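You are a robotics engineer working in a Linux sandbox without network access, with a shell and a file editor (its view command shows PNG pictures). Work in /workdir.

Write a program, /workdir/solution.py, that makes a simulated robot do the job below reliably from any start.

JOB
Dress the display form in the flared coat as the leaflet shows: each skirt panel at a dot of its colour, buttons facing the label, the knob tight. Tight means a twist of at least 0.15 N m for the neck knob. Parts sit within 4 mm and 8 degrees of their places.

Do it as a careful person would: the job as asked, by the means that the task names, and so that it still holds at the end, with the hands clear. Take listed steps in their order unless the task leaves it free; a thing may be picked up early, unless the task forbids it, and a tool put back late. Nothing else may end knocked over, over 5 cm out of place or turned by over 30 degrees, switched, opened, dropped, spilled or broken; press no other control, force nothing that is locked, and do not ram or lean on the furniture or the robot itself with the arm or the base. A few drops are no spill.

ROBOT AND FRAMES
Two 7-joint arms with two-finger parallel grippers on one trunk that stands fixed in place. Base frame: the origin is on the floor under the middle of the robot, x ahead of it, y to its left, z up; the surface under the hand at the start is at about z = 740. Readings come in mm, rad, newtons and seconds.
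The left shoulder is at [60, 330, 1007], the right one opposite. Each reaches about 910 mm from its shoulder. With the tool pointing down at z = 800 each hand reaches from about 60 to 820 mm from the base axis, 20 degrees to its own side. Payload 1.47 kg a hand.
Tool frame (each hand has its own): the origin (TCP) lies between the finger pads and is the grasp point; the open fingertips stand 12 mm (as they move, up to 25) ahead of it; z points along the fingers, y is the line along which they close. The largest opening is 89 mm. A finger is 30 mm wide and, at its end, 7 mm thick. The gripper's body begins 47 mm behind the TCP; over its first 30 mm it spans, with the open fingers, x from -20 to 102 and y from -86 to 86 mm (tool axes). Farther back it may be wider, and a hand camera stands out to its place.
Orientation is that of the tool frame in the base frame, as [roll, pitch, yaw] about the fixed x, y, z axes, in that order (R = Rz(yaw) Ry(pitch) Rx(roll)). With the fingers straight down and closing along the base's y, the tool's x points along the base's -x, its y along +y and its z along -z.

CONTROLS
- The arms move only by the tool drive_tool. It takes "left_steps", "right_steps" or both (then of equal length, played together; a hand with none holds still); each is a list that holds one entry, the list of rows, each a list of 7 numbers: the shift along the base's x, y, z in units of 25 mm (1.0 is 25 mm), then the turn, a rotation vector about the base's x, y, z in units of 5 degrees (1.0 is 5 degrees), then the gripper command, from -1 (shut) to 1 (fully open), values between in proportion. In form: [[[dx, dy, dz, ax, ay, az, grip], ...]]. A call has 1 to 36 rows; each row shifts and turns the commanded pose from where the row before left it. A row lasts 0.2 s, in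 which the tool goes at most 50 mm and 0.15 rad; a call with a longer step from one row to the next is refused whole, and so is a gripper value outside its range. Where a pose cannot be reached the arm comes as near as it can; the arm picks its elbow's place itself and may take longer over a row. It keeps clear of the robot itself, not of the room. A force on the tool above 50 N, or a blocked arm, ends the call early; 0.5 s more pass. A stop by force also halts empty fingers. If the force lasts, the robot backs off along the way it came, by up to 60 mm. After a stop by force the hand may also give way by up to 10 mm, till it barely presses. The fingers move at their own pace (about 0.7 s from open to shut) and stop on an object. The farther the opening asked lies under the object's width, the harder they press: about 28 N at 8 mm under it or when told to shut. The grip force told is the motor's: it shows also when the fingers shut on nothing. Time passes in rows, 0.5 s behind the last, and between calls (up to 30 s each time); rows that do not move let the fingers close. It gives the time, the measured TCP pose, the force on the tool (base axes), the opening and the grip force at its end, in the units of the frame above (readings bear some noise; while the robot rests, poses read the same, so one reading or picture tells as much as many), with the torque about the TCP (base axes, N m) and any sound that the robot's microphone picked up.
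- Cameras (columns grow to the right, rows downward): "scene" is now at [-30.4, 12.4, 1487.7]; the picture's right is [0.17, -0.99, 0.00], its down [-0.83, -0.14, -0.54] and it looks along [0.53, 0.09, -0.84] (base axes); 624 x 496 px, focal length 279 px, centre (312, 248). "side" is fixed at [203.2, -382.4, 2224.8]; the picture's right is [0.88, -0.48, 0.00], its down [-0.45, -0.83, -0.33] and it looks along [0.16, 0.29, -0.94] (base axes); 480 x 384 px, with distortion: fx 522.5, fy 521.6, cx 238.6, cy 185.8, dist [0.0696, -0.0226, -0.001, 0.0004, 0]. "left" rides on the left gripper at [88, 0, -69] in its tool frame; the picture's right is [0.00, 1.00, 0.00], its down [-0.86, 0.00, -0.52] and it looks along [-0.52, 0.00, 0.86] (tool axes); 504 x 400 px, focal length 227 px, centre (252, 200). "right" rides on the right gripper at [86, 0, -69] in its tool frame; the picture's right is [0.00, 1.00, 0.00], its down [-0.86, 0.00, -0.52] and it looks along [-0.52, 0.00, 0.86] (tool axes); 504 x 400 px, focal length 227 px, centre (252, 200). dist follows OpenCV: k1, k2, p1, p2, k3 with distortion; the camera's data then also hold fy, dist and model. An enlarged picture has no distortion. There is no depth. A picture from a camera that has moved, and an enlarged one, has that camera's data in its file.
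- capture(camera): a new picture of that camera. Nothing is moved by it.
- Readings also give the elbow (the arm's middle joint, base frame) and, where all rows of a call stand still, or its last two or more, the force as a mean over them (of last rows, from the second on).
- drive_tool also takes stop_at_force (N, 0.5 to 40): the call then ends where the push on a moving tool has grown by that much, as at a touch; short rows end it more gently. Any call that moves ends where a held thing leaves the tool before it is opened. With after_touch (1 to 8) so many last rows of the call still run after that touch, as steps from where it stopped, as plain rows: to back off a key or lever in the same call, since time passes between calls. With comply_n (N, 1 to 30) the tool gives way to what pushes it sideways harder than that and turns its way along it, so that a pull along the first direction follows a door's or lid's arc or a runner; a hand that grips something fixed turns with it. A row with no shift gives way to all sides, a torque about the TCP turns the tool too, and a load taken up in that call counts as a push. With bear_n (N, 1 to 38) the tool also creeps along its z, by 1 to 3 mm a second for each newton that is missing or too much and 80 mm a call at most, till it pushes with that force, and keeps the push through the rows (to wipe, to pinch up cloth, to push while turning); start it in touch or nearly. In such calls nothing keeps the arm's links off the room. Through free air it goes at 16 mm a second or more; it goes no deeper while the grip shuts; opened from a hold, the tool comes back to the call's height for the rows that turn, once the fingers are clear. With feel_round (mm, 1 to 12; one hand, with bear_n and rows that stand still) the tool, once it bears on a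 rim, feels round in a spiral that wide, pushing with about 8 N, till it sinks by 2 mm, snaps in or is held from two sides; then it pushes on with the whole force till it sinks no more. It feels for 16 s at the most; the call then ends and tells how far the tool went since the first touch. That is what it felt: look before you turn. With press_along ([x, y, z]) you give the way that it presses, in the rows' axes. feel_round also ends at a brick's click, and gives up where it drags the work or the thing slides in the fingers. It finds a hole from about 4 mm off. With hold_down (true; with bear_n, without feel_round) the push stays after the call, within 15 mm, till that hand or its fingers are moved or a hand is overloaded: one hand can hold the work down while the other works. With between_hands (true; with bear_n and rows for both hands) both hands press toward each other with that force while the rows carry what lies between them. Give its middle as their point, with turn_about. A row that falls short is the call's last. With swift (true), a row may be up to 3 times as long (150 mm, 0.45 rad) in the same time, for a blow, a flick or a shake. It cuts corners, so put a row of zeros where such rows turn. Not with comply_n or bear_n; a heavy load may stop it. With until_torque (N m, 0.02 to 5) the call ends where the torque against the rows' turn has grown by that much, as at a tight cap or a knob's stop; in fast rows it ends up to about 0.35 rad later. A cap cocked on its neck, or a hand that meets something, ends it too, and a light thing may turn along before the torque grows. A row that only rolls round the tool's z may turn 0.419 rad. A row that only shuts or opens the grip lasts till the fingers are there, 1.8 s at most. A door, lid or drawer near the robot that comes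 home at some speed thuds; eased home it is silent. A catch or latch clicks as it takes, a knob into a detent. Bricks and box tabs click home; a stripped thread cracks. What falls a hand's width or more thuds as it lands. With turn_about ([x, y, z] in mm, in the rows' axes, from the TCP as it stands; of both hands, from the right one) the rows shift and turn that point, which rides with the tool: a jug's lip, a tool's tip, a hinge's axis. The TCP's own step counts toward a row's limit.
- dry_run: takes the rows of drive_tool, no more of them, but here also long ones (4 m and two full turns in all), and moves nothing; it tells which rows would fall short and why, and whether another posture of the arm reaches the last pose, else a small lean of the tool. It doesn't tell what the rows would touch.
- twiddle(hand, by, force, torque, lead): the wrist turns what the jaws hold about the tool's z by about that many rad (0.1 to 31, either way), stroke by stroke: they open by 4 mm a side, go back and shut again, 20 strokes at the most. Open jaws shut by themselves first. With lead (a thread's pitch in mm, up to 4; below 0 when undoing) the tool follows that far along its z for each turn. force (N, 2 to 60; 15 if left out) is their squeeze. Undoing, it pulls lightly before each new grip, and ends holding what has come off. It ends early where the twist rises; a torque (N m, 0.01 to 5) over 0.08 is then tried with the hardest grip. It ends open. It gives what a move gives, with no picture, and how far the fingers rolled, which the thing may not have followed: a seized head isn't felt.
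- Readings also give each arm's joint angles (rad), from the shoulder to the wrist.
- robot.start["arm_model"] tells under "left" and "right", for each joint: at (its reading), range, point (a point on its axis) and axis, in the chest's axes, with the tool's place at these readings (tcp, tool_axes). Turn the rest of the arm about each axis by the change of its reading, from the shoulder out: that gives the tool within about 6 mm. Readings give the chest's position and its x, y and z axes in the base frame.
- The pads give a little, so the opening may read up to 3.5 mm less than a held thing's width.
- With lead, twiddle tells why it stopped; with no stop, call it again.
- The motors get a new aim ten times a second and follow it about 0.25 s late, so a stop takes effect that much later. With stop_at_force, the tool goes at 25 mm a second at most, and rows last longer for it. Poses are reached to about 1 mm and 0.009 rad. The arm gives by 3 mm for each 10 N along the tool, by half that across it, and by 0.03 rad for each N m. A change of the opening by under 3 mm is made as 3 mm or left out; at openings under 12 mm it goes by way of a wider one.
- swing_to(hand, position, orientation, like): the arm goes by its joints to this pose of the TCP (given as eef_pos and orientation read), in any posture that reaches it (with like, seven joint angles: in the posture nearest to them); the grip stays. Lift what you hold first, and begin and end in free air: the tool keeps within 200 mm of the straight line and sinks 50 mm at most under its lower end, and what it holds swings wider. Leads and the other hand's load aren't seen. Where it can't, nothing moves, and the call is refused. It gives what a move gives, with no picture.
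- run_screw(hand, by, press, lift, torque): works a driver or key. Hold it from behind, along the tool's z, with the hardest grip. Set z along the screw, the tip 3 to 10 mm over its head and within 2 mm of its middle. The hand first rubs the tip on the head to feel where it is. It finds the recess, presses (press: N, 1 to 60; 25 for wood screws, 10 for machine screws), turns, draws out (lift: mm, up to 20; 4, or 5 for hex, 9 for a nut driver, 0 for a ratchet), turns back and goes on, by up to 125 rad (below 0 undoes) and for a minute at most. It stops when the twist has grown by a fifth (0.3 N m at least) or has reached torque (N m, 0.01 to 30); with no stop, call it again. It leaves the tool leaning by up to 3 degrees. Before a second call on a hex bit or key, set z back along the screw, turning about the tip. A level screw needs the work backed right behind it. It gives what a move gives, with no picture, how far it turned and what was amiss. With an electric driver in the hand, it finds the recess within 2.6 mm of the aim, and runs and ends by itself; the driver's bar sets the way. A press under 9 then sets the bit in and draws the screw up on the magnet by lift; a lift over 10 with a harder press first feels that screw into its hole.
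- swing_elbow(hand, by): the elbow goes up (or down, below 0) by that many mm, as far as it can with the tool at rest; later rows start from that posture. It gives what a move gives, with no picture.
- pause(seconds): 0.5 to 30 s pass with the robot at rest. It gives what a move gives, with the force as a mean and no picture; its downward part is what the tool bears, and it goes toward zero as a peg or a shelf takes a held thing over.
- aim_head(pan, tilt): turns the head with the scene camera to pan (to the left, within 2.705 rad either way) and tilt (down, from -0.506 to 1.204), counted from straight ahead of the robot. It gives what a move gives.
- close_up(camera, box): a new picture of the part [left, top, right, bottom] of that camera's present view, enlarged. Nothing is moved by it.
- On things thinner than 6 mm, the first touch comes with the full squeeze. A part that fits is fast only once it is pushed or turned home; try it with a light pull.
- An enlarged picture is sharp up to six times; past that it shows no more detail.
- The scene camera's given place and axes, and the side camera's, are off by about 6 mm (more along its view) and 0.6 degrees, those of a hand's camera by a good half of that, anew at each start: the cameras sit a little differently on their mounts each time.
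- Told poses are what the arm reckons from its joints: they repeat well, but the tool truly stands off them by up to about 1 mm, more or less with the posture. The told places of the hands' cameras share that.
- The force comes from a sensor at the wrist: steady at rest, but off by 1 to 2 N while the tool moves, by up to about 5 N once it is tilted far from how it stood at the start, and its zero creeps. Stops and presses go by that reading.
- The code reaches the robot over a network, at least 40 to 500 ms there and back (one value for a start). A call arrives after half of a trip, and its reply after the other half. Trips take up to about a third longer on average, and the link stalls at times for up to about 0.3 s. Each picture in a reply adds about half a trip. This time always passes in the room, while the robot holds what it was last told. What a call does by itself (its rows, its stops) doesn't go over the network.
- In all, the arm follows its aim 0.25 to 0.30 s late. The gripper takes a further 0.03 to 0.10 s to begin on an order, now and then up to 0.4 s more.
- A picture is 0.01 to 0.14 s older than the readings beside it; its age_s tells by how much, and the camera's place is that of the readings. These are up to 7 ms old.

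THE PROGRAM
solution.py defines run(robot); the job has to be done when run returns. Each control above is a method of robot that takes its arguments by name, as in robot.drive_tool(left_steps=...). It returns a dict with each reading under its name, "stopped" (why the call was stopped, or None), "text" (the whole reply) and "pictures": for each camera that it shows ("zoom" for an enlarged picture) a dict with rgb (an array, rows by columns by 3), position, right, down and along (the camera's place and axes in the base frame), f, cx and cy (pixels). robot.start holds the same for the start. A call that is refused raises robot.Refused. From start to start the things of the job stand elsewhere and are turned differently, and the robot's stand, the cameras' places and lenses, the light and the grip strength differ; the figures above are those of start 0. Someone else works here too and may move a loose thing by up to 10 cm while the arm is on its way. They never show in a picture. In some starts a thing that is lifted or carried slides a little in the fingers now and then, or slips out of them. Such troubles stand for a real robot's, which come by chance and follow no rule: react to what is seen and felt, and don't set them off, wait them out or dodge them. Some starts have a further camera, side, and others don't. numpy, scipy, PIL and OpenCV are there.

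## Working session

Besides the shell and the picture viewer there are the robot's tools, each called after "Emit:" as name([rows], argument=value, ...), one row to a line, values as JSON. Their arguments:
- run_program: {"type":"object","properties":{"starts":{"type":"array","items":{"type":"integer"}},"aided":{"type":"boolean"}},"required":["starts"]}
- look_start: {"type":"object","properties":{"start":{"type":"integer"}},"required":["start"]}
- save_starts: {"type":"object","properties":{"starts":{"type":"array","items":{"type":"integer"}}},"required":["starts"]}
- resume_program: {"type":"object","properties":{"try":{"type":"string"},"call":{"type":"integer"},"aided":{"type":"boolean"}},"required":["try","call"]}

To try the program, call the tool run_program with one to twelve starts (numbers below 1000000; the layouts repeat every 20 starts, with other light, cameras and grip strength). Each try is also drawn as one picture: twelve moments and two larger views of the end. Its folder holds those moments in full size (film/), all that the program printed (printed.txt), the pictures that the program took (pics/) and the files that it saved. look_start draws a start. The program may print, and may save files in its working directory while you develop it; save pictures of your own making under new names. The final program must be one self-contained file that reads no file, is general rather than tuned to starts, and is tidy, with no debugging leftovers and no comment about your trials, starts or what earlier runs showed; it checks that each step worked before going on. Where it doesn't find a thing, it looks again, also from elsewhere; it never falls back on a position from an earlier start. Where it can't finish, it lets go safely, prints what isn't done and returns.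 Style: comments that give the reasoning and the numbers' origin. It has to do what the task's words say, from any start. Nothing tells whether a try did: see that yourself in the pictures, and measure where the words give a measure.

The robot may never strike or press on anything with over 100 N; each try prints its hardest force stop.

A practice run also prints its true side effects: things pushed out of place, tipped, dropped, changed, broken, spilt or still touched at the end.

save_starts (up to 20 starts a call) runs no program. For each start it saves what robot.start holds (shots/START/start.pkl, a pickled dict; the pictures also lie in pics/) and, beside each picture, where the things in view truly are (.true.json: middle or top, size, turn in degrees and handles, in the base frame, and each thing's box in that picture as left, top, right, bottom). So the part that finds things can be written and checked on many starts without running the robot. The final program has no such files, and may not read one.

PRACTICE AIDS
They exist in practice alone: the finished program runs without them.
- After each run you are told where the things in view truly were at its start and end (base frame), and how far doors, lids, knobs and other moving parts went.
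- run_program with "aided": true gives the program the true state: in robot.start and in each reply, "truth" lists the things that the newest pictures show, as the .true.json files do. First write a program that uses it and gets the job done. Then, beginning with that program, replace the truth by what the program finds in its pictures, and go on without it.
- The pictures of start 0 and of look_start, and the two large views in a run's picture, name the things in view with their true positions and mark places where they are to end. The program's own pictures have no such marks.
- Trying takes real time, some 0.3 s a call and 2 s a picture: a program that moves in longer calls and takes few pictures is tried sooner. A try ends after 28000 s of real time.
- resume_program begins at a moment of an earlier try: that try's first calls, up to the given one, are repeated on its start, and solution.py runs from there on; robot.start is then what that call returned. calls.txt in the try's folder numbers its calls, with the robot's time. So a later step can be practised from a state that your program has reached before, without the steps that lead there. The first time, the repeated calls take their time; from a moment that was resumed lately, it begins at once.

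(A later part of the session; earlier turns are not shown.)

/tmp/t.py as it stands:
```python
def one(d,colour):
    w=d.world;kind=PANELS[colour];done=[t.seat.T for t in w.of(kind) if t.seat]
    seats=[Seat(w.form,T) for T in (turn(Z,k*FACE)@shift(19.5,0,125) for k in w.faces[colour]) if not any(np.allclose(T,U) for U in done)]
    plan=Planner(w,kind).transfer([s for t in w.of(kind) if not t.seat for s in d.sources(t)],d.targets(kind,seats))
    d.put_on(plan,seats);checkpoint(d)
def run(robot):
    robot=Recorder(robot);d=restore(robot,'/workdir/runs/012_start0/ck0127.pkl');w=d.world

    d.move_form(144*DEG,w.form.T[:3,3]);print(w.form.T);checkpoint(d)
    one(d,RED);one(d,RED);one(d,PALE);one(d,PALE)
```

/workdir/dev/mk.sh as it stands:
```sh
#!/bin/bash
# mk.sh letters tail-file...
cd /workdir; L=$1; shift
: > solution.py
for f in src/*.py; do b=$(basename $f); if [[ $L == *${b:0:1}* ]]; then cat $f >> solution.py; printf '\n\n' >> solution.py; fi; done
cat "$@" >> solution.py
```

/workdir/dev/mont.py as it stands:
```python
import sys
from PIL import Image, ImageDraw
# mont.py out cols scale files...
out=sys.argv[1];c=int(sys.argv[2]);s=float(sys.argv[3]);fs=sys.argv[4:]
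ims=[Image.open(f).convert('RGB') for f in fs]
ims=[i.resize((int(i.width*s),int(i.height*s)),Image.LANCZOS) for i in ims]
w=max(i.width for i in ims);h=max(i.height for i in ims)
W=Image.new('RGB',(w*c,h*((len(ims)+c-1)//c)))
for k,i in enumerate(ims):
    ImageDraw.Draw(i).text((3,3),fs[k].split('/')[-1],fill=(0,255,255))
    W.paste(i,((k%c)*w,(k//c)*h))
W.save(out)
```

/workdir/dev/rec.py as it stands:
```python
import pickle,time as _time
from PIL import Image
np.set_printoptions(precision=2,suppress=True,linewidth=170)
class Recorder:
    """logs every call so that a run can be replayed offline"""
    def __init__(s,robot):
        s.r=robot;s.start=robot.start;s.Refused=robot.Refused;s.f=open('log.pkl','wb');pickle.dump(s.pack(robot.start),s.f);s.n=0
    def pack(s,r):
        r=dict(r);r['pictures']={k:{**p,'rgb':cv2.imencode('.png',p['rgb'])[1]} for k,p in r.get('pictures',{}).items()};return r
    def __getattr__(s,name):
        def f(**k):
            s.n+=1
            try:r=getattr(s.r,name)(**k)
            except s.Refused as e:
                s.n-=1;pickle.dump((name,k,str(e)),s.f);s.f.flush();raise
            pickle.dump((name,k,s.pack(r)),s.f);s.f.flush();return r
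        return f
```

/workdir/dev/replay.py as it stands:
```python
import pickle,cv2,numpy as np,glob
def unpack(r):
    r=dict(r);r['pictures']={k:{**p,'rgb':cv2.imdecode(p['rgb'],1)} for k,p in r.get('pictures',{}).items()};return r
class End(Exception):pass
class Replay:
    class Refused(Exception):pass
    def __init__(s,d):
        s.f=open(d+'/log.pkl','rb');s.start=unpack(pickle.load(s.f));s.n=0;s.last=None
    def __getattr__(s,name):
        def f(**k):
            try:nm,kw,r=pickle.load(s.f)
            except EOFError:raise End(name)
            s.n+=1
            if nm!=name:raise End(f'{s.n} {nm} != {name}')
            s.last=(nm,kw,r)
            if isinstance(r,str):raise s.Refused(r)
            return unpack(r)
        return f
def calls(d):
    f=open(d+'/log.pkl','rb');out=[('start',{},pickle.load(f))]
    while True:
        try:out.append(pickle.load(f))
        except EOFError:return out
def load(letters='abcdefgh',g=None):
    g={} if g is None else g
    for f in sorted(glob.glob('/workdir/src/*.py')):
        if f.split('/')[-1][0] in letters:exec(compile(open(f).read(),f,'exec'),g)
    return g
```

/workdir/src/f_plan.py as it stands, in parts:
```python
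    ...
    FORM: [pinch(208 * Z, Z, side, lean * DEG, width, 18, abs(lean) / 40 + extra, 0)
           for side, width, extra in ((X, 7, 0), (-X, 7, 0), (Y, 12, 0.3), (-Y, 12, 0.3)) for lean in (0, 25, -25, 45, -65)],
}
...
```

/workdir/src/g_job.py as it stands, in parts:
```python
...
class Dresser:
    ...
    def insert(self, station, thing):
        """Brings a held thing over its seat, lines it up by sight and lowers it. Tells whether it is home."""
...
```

```bash
cd /workdir; cat src/b_vision.py
```

```text
# ---------------------------------------------------------------------------------------------
# Measuring: the edges of a known shape are laid over the edges in the pictures
# ---------------------------------------------------------------------------------------------

def ring(rx, z, ry=None, n=32, at=(0, 0), phase=0.0):
    a = phase + 2 * np.pi * np.arange(n) / n
    return np.column_stack([at[0] + rx * np.cos(a), at[1] + (ry or rx) * np.sin(a), np.full(n, z)])


def rectangle(x0, x1, y0, y1, z):
    return np.array([[x0, y0, z], [x1, y0, z], [x1, y1, z], [x0, y1, z]], float)


def tints(rgb):
    """log(R / G) and log(G / B), which shade leaves alone, and the brightness log(G)."""
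    return np.log(rgb + 4.0) @ np.array([[1, 0, 0], [-1, 1, 1], [0, -1, 0]])


# The range of each colour's tints, with the camera's cast taken off so that the mat reads MAT_TINT.
RED, GOLD, BROWN, PALE, GREEN, ANY = range(6)
TINTS = np.array([(0.45, 3, -1, 0.28, 0, 9), (-0.2, 0.7, 0.56, 3, 0, 9), (0.17, 0.48, 0.2, 0.62, 0, 9),
                  (-0.04, 0.21, 0.0, 0.38, 4.2, 9), (-0.5, -0.07, -0.1, 0.35, 0, 9), (-9, 9, -9, 9, -9, 9)])
MAT_TINT = np.array([-0.155, 0.155, 4.45])


class Shape:
    """Convex solids, which hide what lies behind them, and the edges that a camera can see."""

    def __init__(self):
        self.solids = []
        self.edges = np.zeros((0, 13))     # two ends, the normals of both sides, sharp or not
        self.hoops = []                    # each solid's rings of corners

    def _add_edges(self, a, b, n1, n2, sharp):
        self.edges = np.vstack([self.edges, np.column_stack([a, b, n1, n2, sharp])])

    def loft(self, *rings, soft=(), T=None):
        """A convex solid skinned over rings of points. The soft rings show only as its outline."""
        P = np.array(rings if T is None else [apply(T, r) for r in rings], float)
        Q, middle = np.roll(P, -1, 1), P.mean((0, 1))
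        side = unit(np.cross(Q[1:] - P[:-1], P[1:] - Q[:-1]))
        side *= np.sign(np.sum(side * (P[:-1] + Q[1:] - 2 * middle), -1, keepdims=True))
        caps = [unit(np.cross(P[k], Q[k]).sum(0)) for k in (0, -1)]
        caps = [c * np.sign(c @ (P[k, 0] - middle)) for c, k in zip(caps, (0, -1))]
        normals = np.vstack([side.reshape(-1, 3), caps])
        points = P.reshape(-1, 3)
        self.solids.append((normals, (points @ normals.T).max(0), middle,
                            np.linalg.norm(points - middle, axis=1).max()))
        self.hoops.append(P)
        bands = [np.tile(caps[0], (P.shape[1], 1)), *side, np.tile(caps[1], (P.shape[1], 1))]
        parts = [(P[k], Q[k], bands[k], bands[k + 1], k not in soft) for k in range(len(P))]
        parts += [(P[k], P[k + 1], side[k], np.roll(side[k], 1, 0), True) for k in range(len(P) - 1)]
        for a, b, n1, n2, hard in parts:
            self._add_edges(a, b, n1, n2, hard & (np.sum(n1 * n2, 1) < np.cos(28 * DEG)))
        return self

    def box(self, x0, x1, y0, y1, z0, z1, **how):
        return self.loft(rectangle(x0, x1, y0, y1, z0), rectangle(x0, x1, y0, y1, z1), **how)

    def line(self, points, normal, closed=True):
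        """A painted border or the rim of a hole, on a face with this normal."""
        a, b = np.asarray(points, float), np.roll(points, -1, 0)
        if not closed:
            a, b = a[:-1], b[:-1]
        n = np.tile(unit(normal), (len(a), 1))
        self._add_edges(a, b, n, n, np.ones(len(a)))
        return self

    def skin(self, pitch):
        """Points all over the surface, about one in each cube of that pitch."""
        points = []
        for P in self.hoops:
            hoops = [np.broadcast_to(P[0].mean(0), P[0].shape), *P, np.broadcast_to(P[-1].mean(0), P[0].shape)]
            for a, b in zip(hoops, hoops[1:]):
                band = np.linspace(a, b, int(1.5 * np.linalg.norm(b - a, axis=1).max() / pitch) + 2)
                beside = np.roll(band, 1, 1)
                count = int(1.5 * np.linalg.norm(beside - band, axis=2).max() / pitch) + 2
                points.append(np.linspace(band, beside, count).reshape(-1, 3))
        points = np.vstack(points)
        return points[np.unique(np.round(points / pitch) @ [1e8, 1e4, 1], return_index=True)[1]]

    def distance(self, points):
        """How far points lie outside the solids, at least: the farthest of a solid's planes."""
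        least = np.full(points.shape[:-1], 500.0)
        for normals, offsets, middle, radius in self.solids:
            d = np.linalg.norm(points - middle, axis=-1) - radius
            near = d < 90
            d[near] = np.maximum(d[near], (points[near] @ normals.T - offsets).max(-1, initial=-99))
            least = np.minimum(least, d)
        return least

    def hides(self, points, eye):
        """Which points are hidden from the eye. Solids shrink a little so as not to hide their own edges."""
        hidden = np.zeros(len(points), bool)
        near = passes(np.array([(*middle, radius) for _, _, middle, radius in self.solids]), points, eye)
        for k in np.flatnonzero(near.any(0)):
            normals, offsets, _, _ = self.solids[k]
            i = np.flatnonzero(near[:, k] & ~hidden)
            room, rate = offsets - 0.08 - points[i] @ normals.T, (eye - points[i]) @ normals.T
            t = room / np.where(np.abs(rate) < 1e-9, 1e-9, rate)
            enter = np.where(rate < -1e-9, t, 0).max(1, initial=0)
            hidden[i] = enter < np.where(rate >= -1e-9, t, 1).min(1, initial=1)
        return hidden


def passes(balls, points, eye):
    """For each point and each ball (centre, radius): whether the line of sight meets the ball."""
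    centres, rays = balls[:, :3] - eye, points - eye
    length = np.linalg.norm(rays, axis=1, keepdims=True)
    along = rays @ centres.T / length
    t = np.clip(along, 0, length)
    return np.sum(centres ** 2, 1) - 2 * t * along + t * t < balls[:, 3] ** 2


class Balls:
    """The robot's own parts, as far as they block a camera's sight."""

    def __init__(self, balls):
        self.balls = balls

    def hides(self, points, eye):
        centres, radii = self.balls[:, :3] - eye, self.balls[:, 3]
        distance, hidden = np.linalg.norm(centres, axis=1), np.zeros(len(points), bool)
        for i in range(0, len(points), 4000):
            # Only balls in the cone of these rays count, and not the one round the camera itself.
            rays = unit(points[i:i + 4000] - eye)
            axis = unit(rays.mean(0))
            cone = np.arccos(np.clip(rays @ axis, -1, 1)).max() + np.arcsin(np.minimum(radii / distance, 1))
            near = (np.arccos(np.clip(unit(centres) @ axis, -1, 1)) <= cone) & (distance > radii + 15)
            hidden[i:i + 4000] = passes(self.balls[near], points[i:i + 4000], eye).any(1)
        return hidden


class Link:
    """One pose in a chain of poses. With a sigma (mm and rad, in its own axes) a fit may move it."""

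    def __init__(self, T, sigma=None):
        self.prior, self.T = T.copy(), T.copy()
        self.sigma = None if sigma is None else np.repeat(sigma, 6 // len(sigma)).astype(float)
        self.spread = self.sigma


def chained(links):
    T = np.eye(4)
    for link in links:
        T = T @ link.T
    return T


class Body:
    def __init__(self, shape, *links):
        self.shape = shape
        self.links = [k if isinstance(k, Link) else Link(k) for k in links]

    @property
    def T(self):
        return chained(self.links)


class View:
    """A picture, the chain of poses that leads to its camera, and the bodies that may block its sight."""

    def __init__(self, picture, links, blockers=(), cast=(0, 0, 0)):
        self.rgb, self.cast = picture["rgb"], cast
        self.f = picture["f"]
        self.centre = np.array([picture["cx"], picture["cy"]]) - 0.5    # pixel centres at whole numbers
        self.size = np.array(self.rgb.shape[1::-1])
        self.links, self.blockers = list(links), list(blockers)
        # The square root evens out the grain between dark and light, and lifts edges in shadow.
        smooth = cv2.GaussianBlur(16 * np.sqrt(self.rgb.astype(np.float32) + 8), (0, 0), 0.9)
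        self.gx = cv2.Scharr(smooth, -1, 1, 0) / 32
        self.gy = cv2.Scharr(smooth, -1, 0, 1) / 32
        self.grain = max(0.25, float(np.median(np.linalg.norm(self.gx, axis=2))))

    @property
    def T(self):
        return chained(self.links)

    def project(self, points):
        c = apply(inv(self.T), points)
        return self.f * c[..., :2] / np.maximum(c[..., 2:], 1) + self.centre

    def scale(self, point):
        """Pixels to the millimetre at a point."""
        return self.f / np.linalg.norm(point - self.T[:3, 3])

    def inside(self, pixels, border=3):
        return np.all((pixels > border) & (pixels < self.size - 1 - border), -1)

    def blocked(self, points, but=None):
        hidden = np.zeros(len(points), bool)
        for other in self.blockers:
            if other is not but:
                back = inv(other.T)
                hidden |= other.shape.hides(apply(back, points), apply(back, self.T[:3, 3]))
        return hidden

    def sample(self, points, but=None):
        """The tints at these points, and which of the points the picture shows."""
        pixels = self.project(points)
        rgb = cv2.remap(self.rgb, pixels.astype(np.float32).reshape(len(points), -1, 2), None, cv2.INTER_LINEAR)
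        seen = self.inside(pixels)
        seen[seen] = ~self.blocked(points[seen], but)
        return tints(rgb).reshape(points.shape) - self.cast, seen

    def surface(self, body, points):
        """The same for points on a body, given in its axes."""
        tint, seen = self.sample(apply(body.T, points), body)
        return tint, seen & ~body.shape.hides(points, apply(inv(body.T), self.T[:3, 3]))

    def colours(self, points, but=None):
        """How well the picture shows each of the colours at these points, and which of them it shows."""
        tint, seen = self.sample(points, but)
        margins = [(np.minimum(tint - t[0::2], t[1::2] - tint) / [0.08, 0.08, 0.4]).min(-1) for t in TINTS]
        return np.clip(0.5 + np.stack(margins, -1), 0, 1).astype(np.float32), seen

    def outline(self, body, step=6.0):
        """Points every few pixels along the body's visible edges: in the body's axes, in the picture,
        and the edge's normal there."""
        T, e = body.T, body.shape.edges
        eye = apply(inv(T), self.T[:3, 3])
        sight = unit(eye - (e[:, :3] + e[:, 3:6]) / 2)
        f1, f2 = np.sum(sight * e[:, 6:9], 1), np.sum(sight * e[:, 9:12], 1)
        ids = np.flatnonzero(((f1 > 0) != (f2 > 0)) | ((e[:, 12] > 0) & (np.minimum(f1, f2) > 0.1)))
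        span = self.project(apply(T, e[ids, 3:6])) - self.project(apply(T, e[ids, :3]))
        count = np.minimum(np.linalg.norm(span, axis=1) / step + ids * 0.618 % 1, 300).astype(int)
        along = np.concatenate([np.zeros(0)] + [(np.arange(n) + 0.5) / n for n in count if n])
        ids, span = np.repeat(ids, count), np.repeat(span, count, 0)
        points = e[ids, :3] + along[:, None] * (e[ids, 3:6] - e[ids, :3])
        world = apply(T, points)
        pixels = self.project(world)
        keep = self.inside(pixels) & (apply(inv(self.T), world)[:, 2] > 20)
        if keep.any():
            keep[keep] = ~body.shape.hides(points[keep], eye)
            keep[keep] = ~self.blocked(world[keep], body)
        return points[keep], pixels[keep], unit(span[keep]) @ [[0, 1], [-1, 0]]

    def contrast(self, pixels, normals):
        """How strongly the colour changes across each edge point, as a mean along the edge."""
        shape, total = pixels.shape[:-1], 0
        normals = np.broadcast_to(normals, pixels.shape).reshape(shape[0], -1, 2).astype(np.float32)
        pixels = pixels.reshape(shape[0], -1, 2)
        for t in (-1.5, 0, 1.5):
            at = (pixels + t * normals[..., ::-1] * [1, -1]).astype(np.float32)
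            total = total + (cv2.remap(self.gx, at, None, cv2.INTER_CUBIC) * normals[..., :1]
                             + cv2.remap(self.gy, at, None, cv2.INTER_CUBIC) * normals[..., 1:])
        return np.linalg.norm(total / 3, axis=-1).reshape(shape)

    def clarity(self, contrast):
        """0 where there is only grain, near 1 at a plain edge."""
        return np.clip(1 - 1.5 * self.grain / (contrast + 1e-6), 0, 1) ** 2

    def edges_near(self, pixels, normals, reach):
        """The nearest clear edge on each normal: its pixel and its weight."""
        offsets = np.arange(-reach - 1, reach + 1.01, 0.5)
        c = self.contrast(pixels[:, None] + offsets[:, None] * normals[:, None], normals[:, None])
        peak = (c[:, 1:-1] >= c[:, :-2]) & (c[:, 1:-1] > c[:, 2:])
        merit = peak * self.clarity(c[:, 1:-1]) * c[:, 1:-1] ** 0.4 * np.exp(-(offsets[1:-1] / reach) ** 2)
        k, i = merit.argmax(1) + 1, np.arange(len(c))
        before, top, after = c[i, k - 1], c[i, k], c[i, k + 1]
        at = offsets[k] + 0.25 * np.clip((after - before) / (2 * top - before - after + 1e-9), -1, 1)
        return pixels + at[:, None] * normals, self.clarity(top) * peak[i, k - 1]


def fit(pairs, doubt=2.0, step=6.0, free=None):
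    """Moves the free links till the bodies' edges lie on those of the pictures (Gauss-Newton with
    Tukey weights). pairs holds (view, body). The search for edges narrows from doubt (mm) to two
    pixels. Gives for each pair the share of its edge points that found an edge, and their number."""
    free = free or list({id(k): k for view, body in pairs for k in view.links + body.links
                         if k.sigma is not None}.values())
    column = {id(k): 6 * i for i, k in enumerate(free)}
    firmness = np.concatenate([k.sigma for k in free]) ** -2.0
    for reach_mm in (*np.geomspace(doubt, 0.4, 3 + int(doubt ** 0.7)), 0):
        matches = []
        for view, body in pairs:
            points, pixels, normals = view.outline(body, step)
            if len(points):
                reach = np.clip(np.ceil(reach_mm * view.scale(apply(body.T, points.mean(0)))), 2, 30)
                matches.append((points, normals, reach, *view.edges_near(pixels, normals, reach)))
            else:
                matches.append(None)
        for cut in (1.6, 1.2, 0.9, 0.8):
            H = np.diag(firmness)
            g = -firmness * np.concatenate([twist(inv(k.prior) @ k.T) for k in free])
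            report = []
            for (view, body), match in zip(pairs, matches):
                if match is None:
                    report.append((0.0, 0))
                    continue
                points, normals, reach, found, weight = match
                world, camera = apply(body.T, points), view.T
                c = apply(inv(camera), world)
                miss = np.sum((found - view.project(world)) * normals, 1)
                slope = np.column_stack([normals, -np.sum(normals * c[:, :2], 1) / c[:, 2]])
                slope = (slope * view.f / c[:, 2:]) @ camera[:3, :3].T
                J = np.zeros((len(points), len(g)))
                for sign, links in ((1, body.links), (-1, view.links)):
                    F = np.eye(4)
                    for k in links:
                        F = F @ k.T
                        if id(k) in column:
                            s = sign * slope @ F[:3, :3]
                            J[:, column[id(k)]:column[id(k)] + 6] += np.hstack(
                                [s, np.cross(apply(inv(F), world), s)])
                # An edge point is good to about 0.7 px, and the shapes to about 0.2 mm.
                variance = 0.7 ** 2 + (0.2 * view.f / c[:, 2]) ** 2
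                w = weight * np.clip(1 - (miss / (cut * reach)) ** 2, 0, 1) ** 2 / variance
                H += J.T @ (J * w[:, None])
                g += J.T @ (w * miss)
                report.append((float(np.mean((np.abs(miss) < 1.3) & (weight > 0.3))), len(points)))
            for k, d in zip(free, np.linalg.solve(H, g).reshape(-1, 6)):
                k.T = k.T @ pose(d[:3], spin(d[3:]))
    for k, spread in zip(free, np.sqrt(np.diag(np.linalg.inv(H))).reshape(-1, 6)):
        k.spread = spread
    return report


def slide(view, body, link, doubt, step=5.0):
    """Finds the shift in the picture, up to doubt (mm), at which the body's edges agree best with it,
    and moves link by that much. This brings a rough guess into the range of fit."""
    points, pixels, normals = view.outline(body, step)
    if len(points) < 10:
        return
    pick = np.linspace(0, len(points) - 1, min(len(points), 260)).astype(int)
    pixels, normals, best = pixels[pick], normals[pick], np.zeros(2)
    reach = doubt * view.scale(apply(body.T, points.mean(0)))
    for half, pitch in ((reach, max(1.5, reach / 20)), (2.0, 0.5)):
        line = np.arange(-half, half + 0.01, pitch)
        grid = best + np.stack(np.meshgrid(line, line), -1).reshape(-1, 2)
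        c = view.contrast(pixels[:, None] + grid, normals[:, None])
        best = grid[np.argmax((view.clarity(c) * np.minimum(c, 12) ** 0.5).mean(0))]
    depth = apply(inv(view.T), apply(body.T, points))[:, 2]
    displace(view, body, link, view.T[:3, :3] @ np.r_[best / view.f / np.mean(1 / depth), 0])


def displace(view, body, link, move):
    """Shifts the body relative to the view by moving a link of either."""
    links, sign = (body.links, 1) if link in body.links else (view.links, -1)
    frame = chained(links[:links.index(link) + 1])
    link.T = link.T @ pose(sign * frame[:3, :3].T @ move)


def home_in(view, body, link, doubt):
    """Lays a large body on a picture by moving one link. Parallel edges can trap a fit that starts at
    the wrong distance, so it starts at several. Gives the share of the edges that were found."""
    start, ray, tries = link.T, unit(body.T[:3, 3] - view.T[:3, 3]), []
    for depth in np.linspace(-doubt, doubt, 2 * int(doubt / 7) + 1):
        link.T = start
        displace(view, body, link, depth * ray)
        slide(view, body, link, doubt)
        tries.append((fit([(view, body)], 3, free=[link])[0][0], link.T))
    share, link.T = max(tries, key=lambda t: t[0])
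    return share


def survey_grid(centre, count, pitch):
    line = pitch * np.arange(-count, count + 1)
    return centre + np.stack([*np.meshgrid(line, line, indexing="ij"), np.zeros((len(line),) * 2)], -1)


def colour_search(view, kind, centre, half):
    """Finds a kind of thing by its colours, within half (mm) of a spot on the ground. The picture is
    laid flat on the ground, and so is the thing's painted likeness as the camera would see it in
    each way that it can lie. Gives (score, pose) for the best place and turn of each."""
    pitch, eye = 2.5, view.T[:3, 3]

    def flat(points):
        on_ground = eye + (points - eye) * (centre[2] - eye[2]) / np.minimum(points[:, 2:] - eye[2], -30)
        return np.round((on_ground - centre)[:, :2] / pitch).astype(int)

    n, stamps = int(half / pitch), []
    for rest in kind.rests:
        upward = np.argsort(apply(rest, kind.skin)[:, 2])
        period = kind.period if rest[2, 2] > 0.99 or rest[2, 2] < -0.99 else 2 * np.pi
        for yaw in np.linspace(0, period, int(period * kind.radius / 9) + 1, endpoint=False):
            T = pose(centre) @ turn(Z, yaw) @ rest
            stamps.append((T, upward))
    reach = max(np.abs(flat(apply(T, kind.skin[::7]))).max() for T, _ in stamps) + 10
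    if reach > 250:
        return []
    likeness, seen = view.colours(survey_grid(centre, n + reach, pitch))
    if any((likeness[..., c][seen] > 0.7).sum() < 8 for c in kind.marks):
        return []
    likeness[~seen] = 0.25
    around = np.where(seen, 1 - 0.75 * likeness[..., kind.main], 0.6).astype(np.float32)
    found = []
    for T, upward in stamps:
        spots = flat(apply(T, kind.skin[upward]))
        low = spots.min(0) - 3
        stamp = np.full(spots.max(0) - low + 4, 255, np.uint8)
        stamp[tuple((spots - low).T)] = kind.colours[upward]
        body = cv2.morphologyEx(np.uint8(stamp != 255), cv2.MORPH_CLOSE, np.ones((2, 2)))
        rim = cv2.dilate(body, np.ones((7, 7))) - cv2.dilate(body, np.ones((3, 3)))
        (i, j), (h, w) = low + reach, stamp.shape
        total, weights = 0, 0
        for image, mask in [(likeness[..., c], stamp == c) for c in range(ANY)] + [(around, rim)]:
            if mask.sum() > 5:
                mean = cv2.matchTemplate(image[i:i + h + 2 * n, j:j + w + 2 * n], np.float32(mask / mask.sum()), cv2.TM_CCORR)
                total, weights = total + mask.sum() ** 0.3 * np.log(np.maximum(mean, 0.02)), weights + mask.sum() ** 0.3
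        score = np.exp(total / weights)
        for u, v in np.argwhere((score > 0.4) & (score == cv2.dilate(score, np.ones((9, 9))))):
            found.append((float(score[u, v]), shift((u - n) * pitch, (v - n) * pitch) @ T))
    return found
```

View /workdir/start0/pics/000_scene.png

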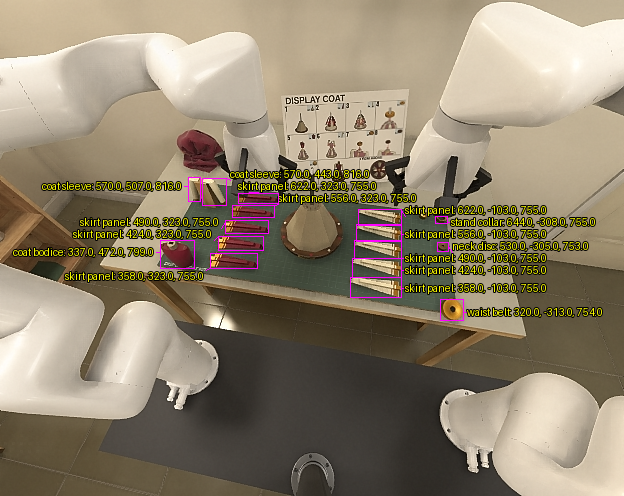

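```bash
cd /workdir; sed -i 's/((X, 7, 0), (-X, 7, 0), (Y, 12, 0.3), (-Y, 12, 0.3))/((Y, 7, 0), (-Y, 7, 0), (X, 12, 0.3), (-X, 12, 0.3))/' src/f_plan.py; cp /tmp/t.py dev/t5.py; dev/mk.sh abcdefg dev/rec.py dev/dbg.py dev/t5.py; ls runs
```

```text
002_start0
003_start0
004_start0
005_start0
006_start0
007_start0
007_start1
007_start10
007_start13
007_start14
007_start15
007_start17
007_start19
007_start3
007_start5
007_start8
007_start9
008_start0
008_start14
008_start9
009_start0
010_start0
011_start0
012_start0
013_start0
```

Emit:
resume_program(try="runs/012_start0", call=127)

```text
start 0: the program ran to its end; ended at 354 s after 116 calls; force stops 0; side effects: none; picture: runs/014_start0/film.png
truly, at the start (base frame, mm): skirt panel middle [358.0, 323.0, 755.0], turned 180.0 degrees; skirt panel middle [424.0, 323.0, 755.0], turned 180.0 degrees; skirt panel middle [490.0, 323.0, 755.0], turned 180.0 degrees; skirt panel middle [556.0, 323.0, 755.0], turned 180.0 degrees; skirt panel middle [622.0, 323.0, 755.0], turned 180.0 degrees; skirt panel middle [358.0, -103.0, 755.0], turned 0.0 degrees; skirt panel middle [424.0, -103.0, 755.0], turned 0.0 degrees; skirt panel middle [490.0, -103.0, 755.0], turned 0.0 degrees; skirt panel middle [556.0, -103.0, 755.0], turned 0.0 degrees; skirt panel middle [622.0, -103.0, 755.0], turned 0.0 degrees; coat sleeve middle [570.0, 507.0, 816.0], turned 90.0 degrees; coat sleeve middle [570.0, 443.0, 816.0], turned -90.0 degrees; waist belt middle [320.0, -313.0, 754.0], turned -35.0 degrees; coat bodice middle [337.0, 472.0, 799.0], turned 92.0 degrees; stand collar middle [644.0, -308.0, 755.0], turned -28.0 degrees; neck disc middle [530.0, -305.0, 753.0], turned -5.0 degrees
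truly, at the end (base frame, mm): skirt panel middle [494.0, 159.0, 830.0], turned -162.0 degrees; skirt panel middle [553.0, 141.0, 830.0], turned 126.0 degrees; skirt panel middle [495.0, 60.0, 830.0], turned -18.0 degrees; skirt panel middle [554.0, 80.0, 830.0], turned 54.0 degrees; skirt panel middle [458.0, 109.0, 830.0], turned -90.0 degrees; skirt panel middle [358.0, -103.0, 755.0], turned 0.0 degrees; skirt panel middle [526.0, 160.0, 830.0], turned 162.0 degrees; skirt panel middle [469.0, 79.0, 830.0], turned -54.0 degrees; skirt panel middle [556.0, -103.0, 755.0], turned 0.0 degrees; skirt panel middle [622.0, -103.0, 755.0], turned 0.0 degrees; coat sleeve middle [570.0, 506.0, 816.0], turned 90.0 degrees; coat sleeve middle [570.0, 443.0, 816.0], turned -90.0 degrees; waist belt middle [320.0, -313.0, 754.0], turned -35.0 degrees; coat bodice middle [337.0, 472.0, 799.0], turned 92.0 degrees; stand collar middle [644.0, -308.0, 755.0], turned -28.0 degrees; neck disc middle [530.0, -305.0, 753.0], turned -5.0 degrees
l 0.88 1 moved [-0.3 -0.1 -0.3 -0.   0.1  0.3]
[186 278s]   sight [21.7 -0.1 31.7  0.1 -2.5  0.1] F [ 0.3 -0.7 -0.3] w 10.1
[188 280s] refit red panel 0.88 1 moved [ 0.1  0.   0.   0.1 -0.  -0.1]
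[188 280s]   sight [-0.3  0.1 12.6  0.1 -2.6 -0.4] F [ 0.7 -0.7  0. ] w 10.1
[190 283s] refit red panel 0.89 1 moved [-0.4 -0.  -0.3 -0.  -0.   0.2]
[190 283s]   sight [-0.4  0.1  1.   0.1 -2.7  0.3] F [ 0.7 -0.1  0.1] w 10.1
[194 286s] refit red panel 0.94 2 moved [-0.3  0.3 -2.2  0.   1.9 -0.1]
[194 286s] INSPECT red panel True [-0.3  0.5 -1.1  0.1 -0.6  0.3] form [511.3 110.  764.6] -35.6
[194 286s] checkpoint  113
[201 296s] refit cream panel 0.83 2 moved [0.8 0.6 0.9 0.2 0.7 0.4]
lifted [-0.1 -0.7 -0.2] [ 0.11 -0.03 -0.01] 10.1 [-0.7 -0.4 -0. ]
[205 305s] take cream panel left True cost 0.0 grip [0] w 10.1 F [-0.1 -0.7 -0.2]
[207 305s] refit cream panel 0.89 2 moved [-0.1 -0.3 -0.1 -0.2  0.1  0.3]
[212 314s] refit cream panel 0.86 2 moved [-0.4 -0.4 -0.5 -1.2 -0.3  2.4]
[212 314s]   sight [22.2 -0.3 31.9 -1.3 -2.8  2.3] F [-0.2 -1.  -0.2] w 10.1
[215 316s] refit cream panel 0.78 2 moved [ 0.   0.1 -0.1  0.2  0.1 -0.6]
[215 316s]   sight [-0.7 -0.2 11.5  0.1 -2.6 -0.6] F [ 0.1 -1.2 -0.1] w 10.1
[218 320s] refit cream panel 0.75 2 moved [ 0.  -0.1  0.1  0.5  0.1 -0.7]
[218 320s]   sight [-0.2 -0.2  0.7  0.7 -2.4 -1.2] F [ 0.2 -0.8 -0.2] w 10.1
[222 323s] refit cream panel 0.95 2 moved [ 0.3 -0.1 -0.4 -0.5  2.4  1.3]
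[222 323s] INSPECT cream panel True [ 0.  -0.4 -0.4  0.  -0.1  0.4] form [510.2 109.4 764.8] -35.7
[222 323s] checkpoint  158
[227 333s] refit cream panel 0.81 2 moved [0.5 0.7 0.8 0.4 0.8 0.4]
lifted [ 0.3 -0.7  0. ] [0.1  0.04 0.  ] 10.1 [ 0.6  0.1 -0.1]
[231 341s] take cream panel left True cost 0.0 grip [0] w 10.1 F [ 0.3 -0.7  0. ]
[233 341s] refit cream panel 0.89 2 moved [-0.2 -0.4 -0.4 -0.1  0.   0.2]
[236 345s] refit cream panel 0.92 1 moved [ 1.6 -0.  -1.   0.1  2.5 -0.1]
[236 345s]   sight [24.7  1.5 31.3  0.2 -0.1 -0.3] F [ 0.5 -0.5 -0.6] w 10.1
[238 347s] refit cream panel 0.92 1 moved [-0.1  0.  -0.1 -0.  -0.1  0. ]
[238 347s]   sight [-0.   0.4 12.1 -0.  -2.7  0. ] F [-0.1 -1.2 -0.4] w 10.1
[240 351s] refit cream panel 0.92 1 moved [ 0.1 -0.   0.1 -0.   0.1  0. ]
[240 351s]   sight [-0.1 -0.1  1.1 -0.  -2.6  0.1] F [ 0.4 -0.8 -0.4] w 10.1
[243 354s] refit cream panel 1.0 1 moved [ 0.3 -0.1 -0.5 -0.   2.5 -0.1]
[243 354s] INSPECT cream panel True [ 0.2 -0.   0.4 -0.1 -0.1  0.1] form [511.3 110.5 764.7] -35.7
[243 354s] checkpoint  194
```

```bash
cd /workdir; head -60 runs/014_start0/printed.txt; ls runs/014_start0
```

```text
lifted [  0.1  -0.1 -12.9] [ 0.04 -0.03 -0.01] 6.8 [-0.   1.1 -5.3]
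[138 219s] take form left True cost 0.0 grip [0] w 6.8 F [  0.6  -0.6 -12.8]
set down [ -0.4   0.3 -11.1] [0.05 0.   0.  ] 6.8
[[  0.81   0.58  -0.   511.34]
 [ -0.58   0.81  -0.   109.93]
 [  0.     0.     1.   764.8 ]
 [  0.     0.     0.     1.  ]]
[143 225s] checkpoint  37
[148 231s] refit red panel 0.84 2 moved [ 0.1 -0.2  0.6 -0.1  0.3  0. ]
lifted [-0.3 -0.5  0.2] [ 0.07 -0.06  0.  ] 10.1 [-0.1 -0.8  0.7]
[152 239s] take red panel left True cost 0.0 grip [0] w 10.1 F [-0.3 -0.5  0.2]
[154 239s] refit red panel 0.78 2 moved [-0.2 -0.2 -0.9  0.3 -0.2 -0.1]
[157 242s] refit red panel 0.88 2 moved [ 0.5 -0.   0.5 -0.2  0.4  0.1]
[157 242s]   sight [22.7  0.6 33.3 -0.5 -2.2 -0.1] F [ 0.3 -0.4  0. ] w 10.1
[160 244s] refit red panel 0.86 2 moved [-0.9 -0.1 -0.8  0.   0.1  0.1]
[160 244s]   sight [-1.1 -0.3 11.9 -0.1 -2.7  0. ] F [ 0.1 -0.1 -0.2] w 10.1
[163 246s] refit red panel 0.88 2 moved [-0.4 -0.1 -0.4  0.2 -0.1 -0.1]
[163 246s]   sight [-0.1 -0.2 11.9 -0.  -2.8 -0.1] F [ 0.2 -0.5 -0.8] w 10.1
[166 249s] refit red panel 0.84 2 moved [-0.5 -0.1 -0.5 -0.  -0.2  0.2]
[166 249s]   sight [-0.5  0.9  1.1 -0.1 -2.8  0. ] F [ 0.2 -0.4 -0.4] w 10.1
[170 253s] refit red panel 0.96 2 moved [-0.1 -0.1 -1.7  0.1  2.6  0.2]
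[170 253s] INSPECT red panel True [-0.3  0.7 -0.3 -0.  -0.1  0.2] form [510.8 109.4 764.6] -35.7
[170 253s] checkpoint  71
[175 258s] refit red panel 0.88 2 moved [ 0.4 -0.1 -0.7 -0.2  0.1  0. ]
lifted [-0.1 -0.4 -0.1] [ 0.05 -0.03  0.  ] 10.1 [-0.1 -0.5 -0.1]
[179 266s] take red panel left True cost 0.0 grip [0] w 10.1 F [-0.1 -0.4 -0.1]
[181 266s] refit red panel 0.88 2 moved [-0.5 -0.  -1.4  0.1 -0.3  0. ]
[186 278s] refit red panel 0.88 1 moved [-0.3 -0.1 -0.3 -0.   0.1  0.3]
[186 278s]   sight [21.7 -0.1 31.7  0.1 -2.5  0.1] F [ 0.3 -0.7 -0.3] w 10.1
[188 280s] refit red panel 0.88 1 moved [ 0.1  0.   0.   0.1 -0.  -0.1]
[188 280s]   sight [-0.3  0.1 12.6  0.1 -2.6 -0.4] F [ 0.7 -0.7  0. ] w 10.1
[190 283s] refit red panel 0.89 1 moved [-0.4 -0.  -0.3 -0.  -0.   0.2]
[190 283s]   sight [-0.4  0.1  1.   0.1 -2.7  0.3] F [ 0.7 -0.1  0.1] w 10.1
[194 286s] refit red panel 0.94 2 moved [-0.3  0.3 -2.2  0.   1.9 -0.1]
[194 286s] INSPECT red panel True [-0.3  0.5 -1.1  0.1 -0.6  0.3] form [511.3 110.  764.6] -35.6
[194 286s] checkpoint  113
[201 296s] refit cream panel 0.83 2 moved [0.8 0.6 0.9 0.2 0.7 0.4]
lifted [-0.1 -0.7 -0.2] [ 0.11 -0.03 -0.01] 10.1 [-0.7 -0.4 -0. ]
[205 305s] take cream panel left True cost 0.0 grip [0] w 10.1 F [-0.1 -0.7 -0.2]
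[207 305s] refit cream panel 0.89 2 moved [-0.1 -0.3 -0.1 -0.2  0.1  0.3]
[212 314s] refit cream panel 0.86 2 moved [-0.4 -0.4 -0.5 -1.2 -0.3  2.4]
[212 314s]   sight [22.2 -0.3 31.9 -1.3 -2.8  2.3] F [-0.2 -1.  -0.2] w 10.1
[215 316s] refit cream panel 0.78 2 moved [ 0.   0.1 -0.1  0.2  0.1 -0.6]
[215 316s]   sight [-0.7 -0.2 11.5  0.1 -2.6 -0.6] F [ 0.1 -1.2 -0.1] w 10.1
[218 320s] refit cream panel 0.75 2 moved [ 0.  -0.1  0.1  0.5  0.1 -0.7]
[218 320s]   sight [-0.2 -0.2  0.7  0.7 -2.4 -1.2] F [ 0.2 -0.8 -0.2] w 10.1
[222 323s] refit cream panel 0.95 2 moved [ 0.3 -0.1 -0.4 -0.5  2.4  1.3]
[222 323s] INSPECT cream panel True [ 0.  -0.4 -0.4  0.  -0.1  0.4] form [510.2 109.4 764.8] -35.7
[222 323s] checkpoint  158
[227 333s] refit cream panel 0.81 2 moved [0.5 0.7 0.8 0.4 0.8 0.4]
lifted [ 0.3 -0.7  0. ] [0.1  0.04 0.  ] 10.1 [ 0.6  0.1 -0.1]
[231 341s] take cream panel left True cost 0.0 grip [0] w 10.1 F [ 0.3 -0.7  0. ]
[233 341s] refit cream panel 0.89 2 moved [-0.2 -0.4 -0.4 -0.1  0.   0.2]
[236 345s] refit cream panel 0.92 1 moved [ 1.6 -0.  -1.   0.1  2.5 -0.1]
[236 345s]   sight [24.7  1.5 31.3  0.2 -0.1 -0.3] F [ 0.5 -0.5 -0.6] w 10.1
[238 347s] refit cream panel 0.92 1 moved [-0.1  0.  -0.1 -0.  -0.1  0. ]
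[238 347s]   sight [-0.   0.4 12.1 -0.  -2.7  0. ] F [-0.1 -1.2 -0.4] w 10.1
[240 351s] refit cream panel 0.92 1 moved [ 0.1 -0.   0.1 -0.   0.1  0. ]
[240 351s]   sight [-0.1 -0.1  1.1 -0.  -2.6  0.1] F [ 0.4 -0.8 -0.4] w 10.1
[243 354s] refit cream panel 1.0 1 moved [ 0.3 -0.1 -0.5 -0.   2.5 -0.1]
calls.txt
ck0143.pkl
ck0170.pkl
ck0194.pkl
ck0222.pkl
ck0243.pkl
film
film.png
log.pkl
o0148_refit.jpg
o0157_sight.jpg
o0160_sight.jpg
o0163_sight.jpg
o0166_sight.jpg
o0170_inspect.jpg
o0175_refit.jpg
o0186_sight.jpg
o0188_sight.jpg
o0190_sight.jpg
o0194_inspect.jpg
o0201_refit.jpg
o0212_sight.jpg
o0215_sight.jpg
o0218_sight.jpg
o0222_inspect.jpg
o0227_refit.jpg
o0236_sight.jpg
o0238_sight.jpg
o0240_sight.jpg
o0243_inspect.jpg
pics
printed.txt
solution.py
```

View /workdir/runs/014_start0/film.png

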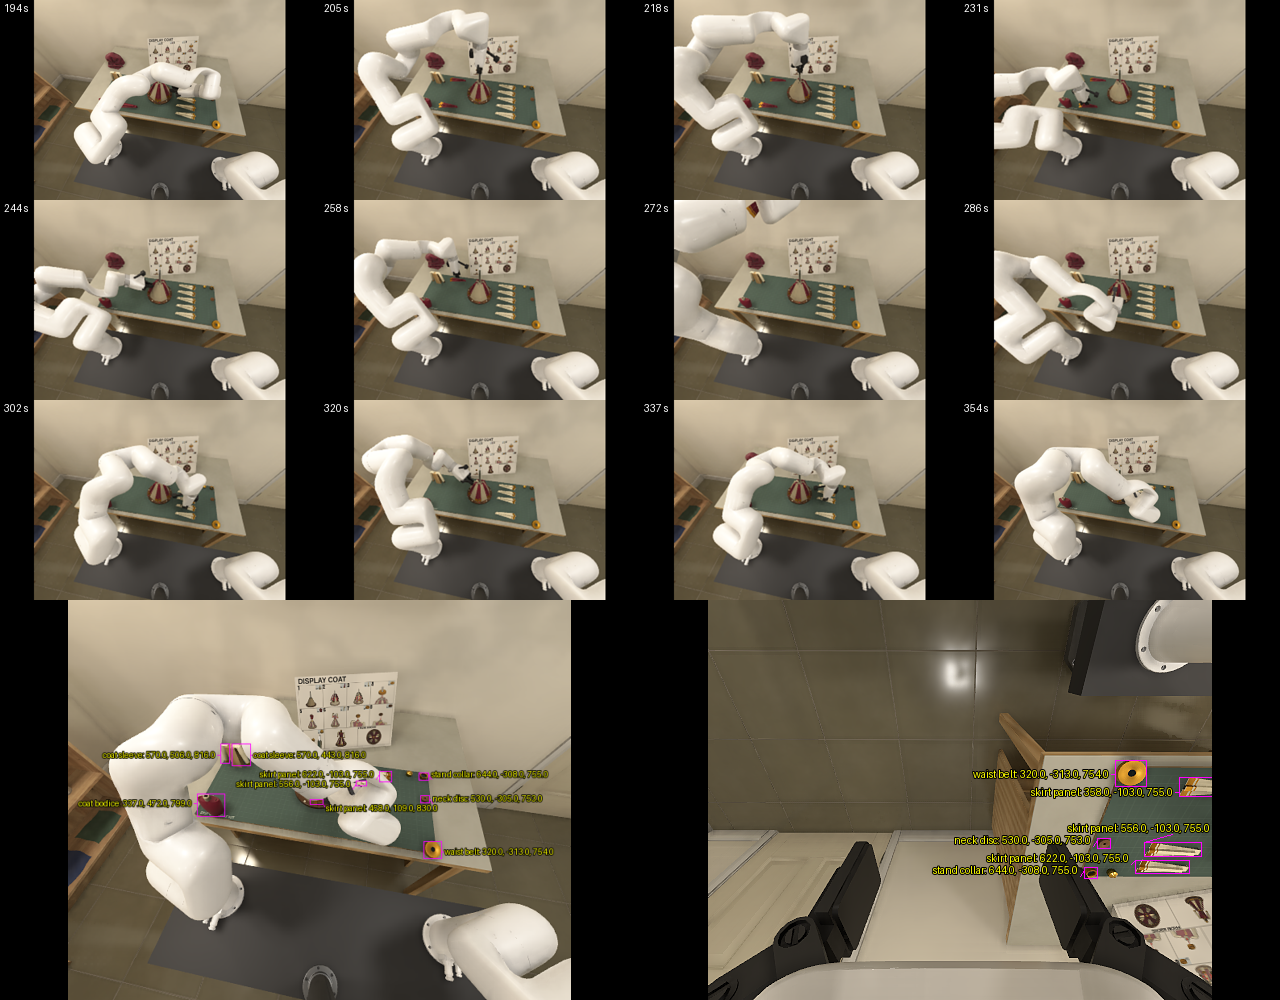

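```bash
cd /workdir; cat dev/show.py; python dev/show.py runs/014_start0 1 17 2>&1 | cut -c1-330; sed -n 125,146p runs/014_start0/calls.txt | cut -c1-200
```

```text
import sys;sys.path.insert(0,'/workdir/dev')
from replay import *
np.set_printoptions(precision=2,suppress=True,linewidth=200)
d,a,b=sys.argv[1],int(sys.argv[2]),int(sys.argv[3]);off=int(sys.argv[4]) if len(sys.argv)>4 else 0
C=[c for c in calls('/workdir/runs/'+d) if not isinstance(c[2],str)];ims=[]
for i,(n,k,r) in enumerate(C):
    i+=off
    if a<=i<=b and i>off:
        h=k.get('hand') or ('left' if 'left_steps' in k else 'right')
        if h+'_eef_pos' in r and n not in('capture','close_up'):
            rows=np.array(k.get(h+'_steps',[[[0]*7]]))[0]
            print(i,n,h,len(rows),rows[:,:3].sum(0)*25,round((rows[-1,6]+1)*44.5,1),'->',np.array(r[h+'_eef_pos']),'F',np.array(r[h+'_contact_force']),'T',np.array(r[h+'_wrist_torque']),'w',r[h+'_width'],r[h+'_grasp_force'],r['stopped'] or '',*([r['text'][:400]] if n=='twiddle' else []))
        else:
            print(i,n,k.get('camera'))
            for p in r['pictures'].values():cv2.imwrite(f'/tmp/c{i}.png',cv2.imdecode(p['rgb'],1)[...,::-1])
Traceback (most recent call last):
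  File "/workdir/dev/show.py", line 5, in <module>
    C=[c for c in calls('/workdir/runs/'+d) if not isinstance(c[2],str)];ims=[]
                  ~~~~~^^^^^^^^^^^^^^^^^^^^
  File "/workdir/dev/replay.py", line 20, in calls
    f=open(d+'/log.pkl','rb');out=[('start',{},pickle.load(f))]
FileNotFoundError: [Errno 2] No such file or directory: '/workdir/runs/runs/014_start0/log.pkl'
125 195.4 s drive_tool
126 195.5 s close_up
127 194.6 s close_up
128 196.4 s drive_tool
129 200.5 s swing_to
130 201.6 s swing_to
131 201.7 s close_up
132 201.8 s close_up
133 204.9 s drive_tool
134 207.1 s drive_tool
135 208.3 s drive_tool
136 209.4 s drive_tool
137 217.9 s drive_tool
138 219.4 s drive_tool
139 221.6 s drive_tool
140 222.6 s drive_tool
141 224.6 s drive_tool
142 224.7 s close_up
143 224.8 s close_up
144 226.0 s drive_tool
145 228.3 s swing_to
146 230.7 s swing_to
```

```bash
cd /workdir; python dev/show.py 014_start0 128 144 127 2>&1 | cut -c1-330; python - <<'E'
import sys;sys.path.insert(0,'/workdir/dev')
from replay import *
C=calls('/workdir/runs/014_start0')
for i in (10,11,12,13):print(C[i][2]['text'][:900]);print()
E
python dev/mont.py /tmp/a.png 2 1 /tmp/c131.png /tmp/c132.png /tmp/c142.png /tmp/c143.png
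```

```text
128 drive_tool left 1 [0. 0. 0.] 25.0 -> [473.7   2.1 883.5] F [ 0.3 -0.5 -0.1] T [0.07 0.   0.05] w 23.9 0.1 
129 swing_to left 1 [0 0 0] 44.5 -> [ 464.    50.6 1117.7] F [ 0.1 -0.5  0. ] T [ 0.07  0.02 -0.03] w 23.9 0.0 
130 swing_to left 1 [0 0 0] 44.5 -> [ 510.   110.  1067.1] F [-0.2 -0.6  0. ] T [ 0.09 -0.04  0.  ] w 23.9 0.0 
131 close_up left
132 close_up scene
133 drive_tool left 3 [  0.02   0.38 -55.2 ] 25.0 -> [ 510.2  110.8 1012.3] F [ 0.5 -0.3  0.1] T [0.04 0.06 0.  ] w 23.9 0.0 
134 drive_tool left 8 [ -0.02   0.01 -15.  ] 25.0 -> [510.  110.7 996.9] F [-0.1 -0.4 -0.2] T [ 0.06 -0.03  0.  ] w 23.9 0.0 
135 drive_tool left 1 [0. 0. 0.] 0.0 -> [510.2 110.8 996.9] F [ 0.6 -0.1  0. ] T [ 0.01 -0.02 -0.02] w 6.8 27.9 
136 drive_tool left 2 [0.01 0.55 6.33] 0.0 -> [510.2 111.9 998.6] F [  0.1  -0.1 -12.9] T [ 0.04 -0.03 -0.01] w 6.8 28.2 
137 drive_tool left 36 [-0.52 -2.38  5.3 ] 0.0 -> [ 510.1  109.8 1008.5] F [  0.1  -0.4 -13.2] T [0.06 0.01 0.  ] w 6.8 27.7 
138 drive_tool left 4 [ 0.15 -0.12 -0.  ] 0.0 -> [ 510.2  109.6 1008.9] F [  0.6  -0.6 -12.8] T [0.06 0.04 0.  ] w 6.8 27.6 
139 drive_tool left 8 [ -0.38  -0.21 -12.  ] 0.0 -> [510.3 109.7 998.3] F [ -0.4   0.3 -11.1] T [0.05 0.   0.  ] w 6.8 28.3 
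140 drive_tool left 1 [0. 0. 0.] 25.0 -> [510.2 109.4 997.6] F [ 0.2 -0.2  0.8] T [ 0.04  0.02 -0.01] w 24.9 0.0 
141 drive_tool left 7 [-0.21 -0.09 70.  ] 25.0 -> [ 510.2  109.3 1067.5] F [ 0.  -0.5 -0.2] T [ 0.07 -0.01 -0.01] w 24.9 0.0 
142 close_up left
143 close_up scene
144 drive_tool left 1 [0. 0. 0.] 24.1 -> [ 509.9  109.3 1067.3] F [ 0.1 -0.6 -0.3] T [ 0.09  0.   -0.01] w 24.9 0.1 
time: 217.9
left_eef_pos: [510.1, 109.8, 1008.5]
left_orientation: [-3.136, -0.005, 0.686]
left_contact_force: [0.1, -0.4, -13.2]
left_wrist_torque: [0.06, 0.01, 0.0]
left_width: 6.8
left_grasp_force: 27.7
left_joint angles: [-0.81, 0.557, 1.566, 1.789, -0.572, 1.389, 1.559]
left_elbow: [204.9, 405.9, 1256.1]
right_eef_pos: [201.1, -698.9, 1150.9]
right_orientation: [3.142, 0.0, -3.138]
right_contact_force: [-0.4, 0.1, 0.3]
right_wrist_torque: [-0.02, -0.06, -0.01]
right_width: 88.7
right_grasp_force: 0.0
right_joint angles: [0.538, -0.897, -0.934, 1.696, -0.747, 1.963, 2.634]
right_elbow: [-98.0, -473.8, 1214.1]
left joints allow a turn about the tool's z of: [4.887, -1.745]
chest position: [0.2, -0.1, 1007.0]
chest axes: [[1.0, 0.0, -0.0002], [0.0, 1.0, 0.0], [0.0002, 0.0, 1.0]]
head pan, tilt: [0.171, 1.002]

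time: 219.4
left_eef_pos: [510.2, 109.6, 1008.9]
left_orientation: [-3.136, -0.005, 0.941]
left_contact_force: [0.6, -0.6, -12.8]
left_wrist_torque: [0.06, 0.04, 0.0]
left_width: 6.8
left_grasp_force: 27.6
left_joint angles: [-0.806, 0.511, 1.534, 1.789, -0.527, 1.368, 1.782]
left_elbow: [197.9, 398.0, 1262.0]
right_eef_pos: [201.1, -698.9, 1150.9]
right_orientation: [3.142, 0.0, -3.138]
right_contact_force: [-0.6, 0.3, 0.6]
right_wrist_torque: [-0.05, -0.09, -0.01]
right_width: 88.7
right_grasp_force: 0.0
right_joint angles: [0.538, -0.897, -0.934, 1.696, -0.747, 1.963, 2.634]
right_elbow: [-98.0, -473.8, 1214.1]
left joints allow a turn about the tool's z of: [5.236, -1.571]
chest position: [0.2, -0.1, 1007.0]
chest axes: [[1.0, 0.0, -0.0002], [0.0, 1.0, 0.0], [0.0002, 0.0, 1.0]]
head pan, tilt: [0.171, 1.002]

time: 221.6
left_eef_pos: [510.3, 109.7, 998.3]
left_orientation: [3.135, -0.004, 0.948]
left_contact_force: [-0.4, 0.3, -11.1]
left_wrist_torque: [0.05, 0.0, 0.0]
left_width: 6.8
left_grasp_force: 28.3
left_joint angles: [-0.826, 0.51, 1.536, 1.829, -0.532, 1.323, 1.792]
left_elbow: [197.0, 401.0, 1262.0]
right_eef_pos: [201.0, -698.8, 1150.9]
right_orientation: [3.142, 0.002, -3.138]
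right_contact_force: [-0.6, 0.4, 0.2]
right_wrist_torque: [-0.06, -0.08, -0.01]
right_width: 88.7
right_grasp_force: 0.1
right_joint angles: [0.538, -0.897, -0.934, 1.696, -0.747, 1.963, 2.634]
right_elbow: [-98.0, -473.8, 1214.1]
left joints allow a turn about the tool's z of: [5.236, -1.571]
chest position: [0.2, 0.0, 1007.0]
chest axes: [[1.0, 0.0, -0.0002], [0.0, 1.0, -0.0001], [0.0002, 0.0001, 1.0]]
head pan, tilt: [0.171, 1.002]

time: 222.6
left_eef_pos: [510.2, 109.4, 997.6]
left_orientation: [3.135, -0.006, 0.948]
left_contact_force: [0.2, -0.2, 0.8]
left_mean force: [0.01, 0.07, -1.98]
left_wrist_torque: [0.04, 0.02, -0.01]
left_width: 24.9
left_grasp_force: 0.0
left_joint angles: [-0.826, 0.51, 1.532, 1.831, -0.532, 1.319, 1.791]
left_elbow: [197.0, 401.0, 1262.0]
right_eef_pos: [200.9, -698.9, 1150.9]
right_orientation: [3.142, 0.002, -3.138]
right_contact_force: [-0.5, 0.5, 0.2]
right_mean force: [-0.4, 0.24, 0.34]
right_wrist_torque: [-0.07, -0.07, -0.02]
right_width: 88.7
right_grasp_force: 0.0
right_joint angles: [0.538, -0.897, -0.934, 1.696, -0.747, 1.963, 2.634]
right_elbow: [-98.0, -473.8, 1214.1]
left joints allow a turn about the tool's z of: [5.236, -1.571]
chest position: [0.0, -0.1, 1007.0]
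chest axes: [[1.0, 0.0, 0.0], [0.0, 1.0, 0.0], [0.0, 0.0, 1.0]]
head pan, tilt: [0.171, 1.002]
```

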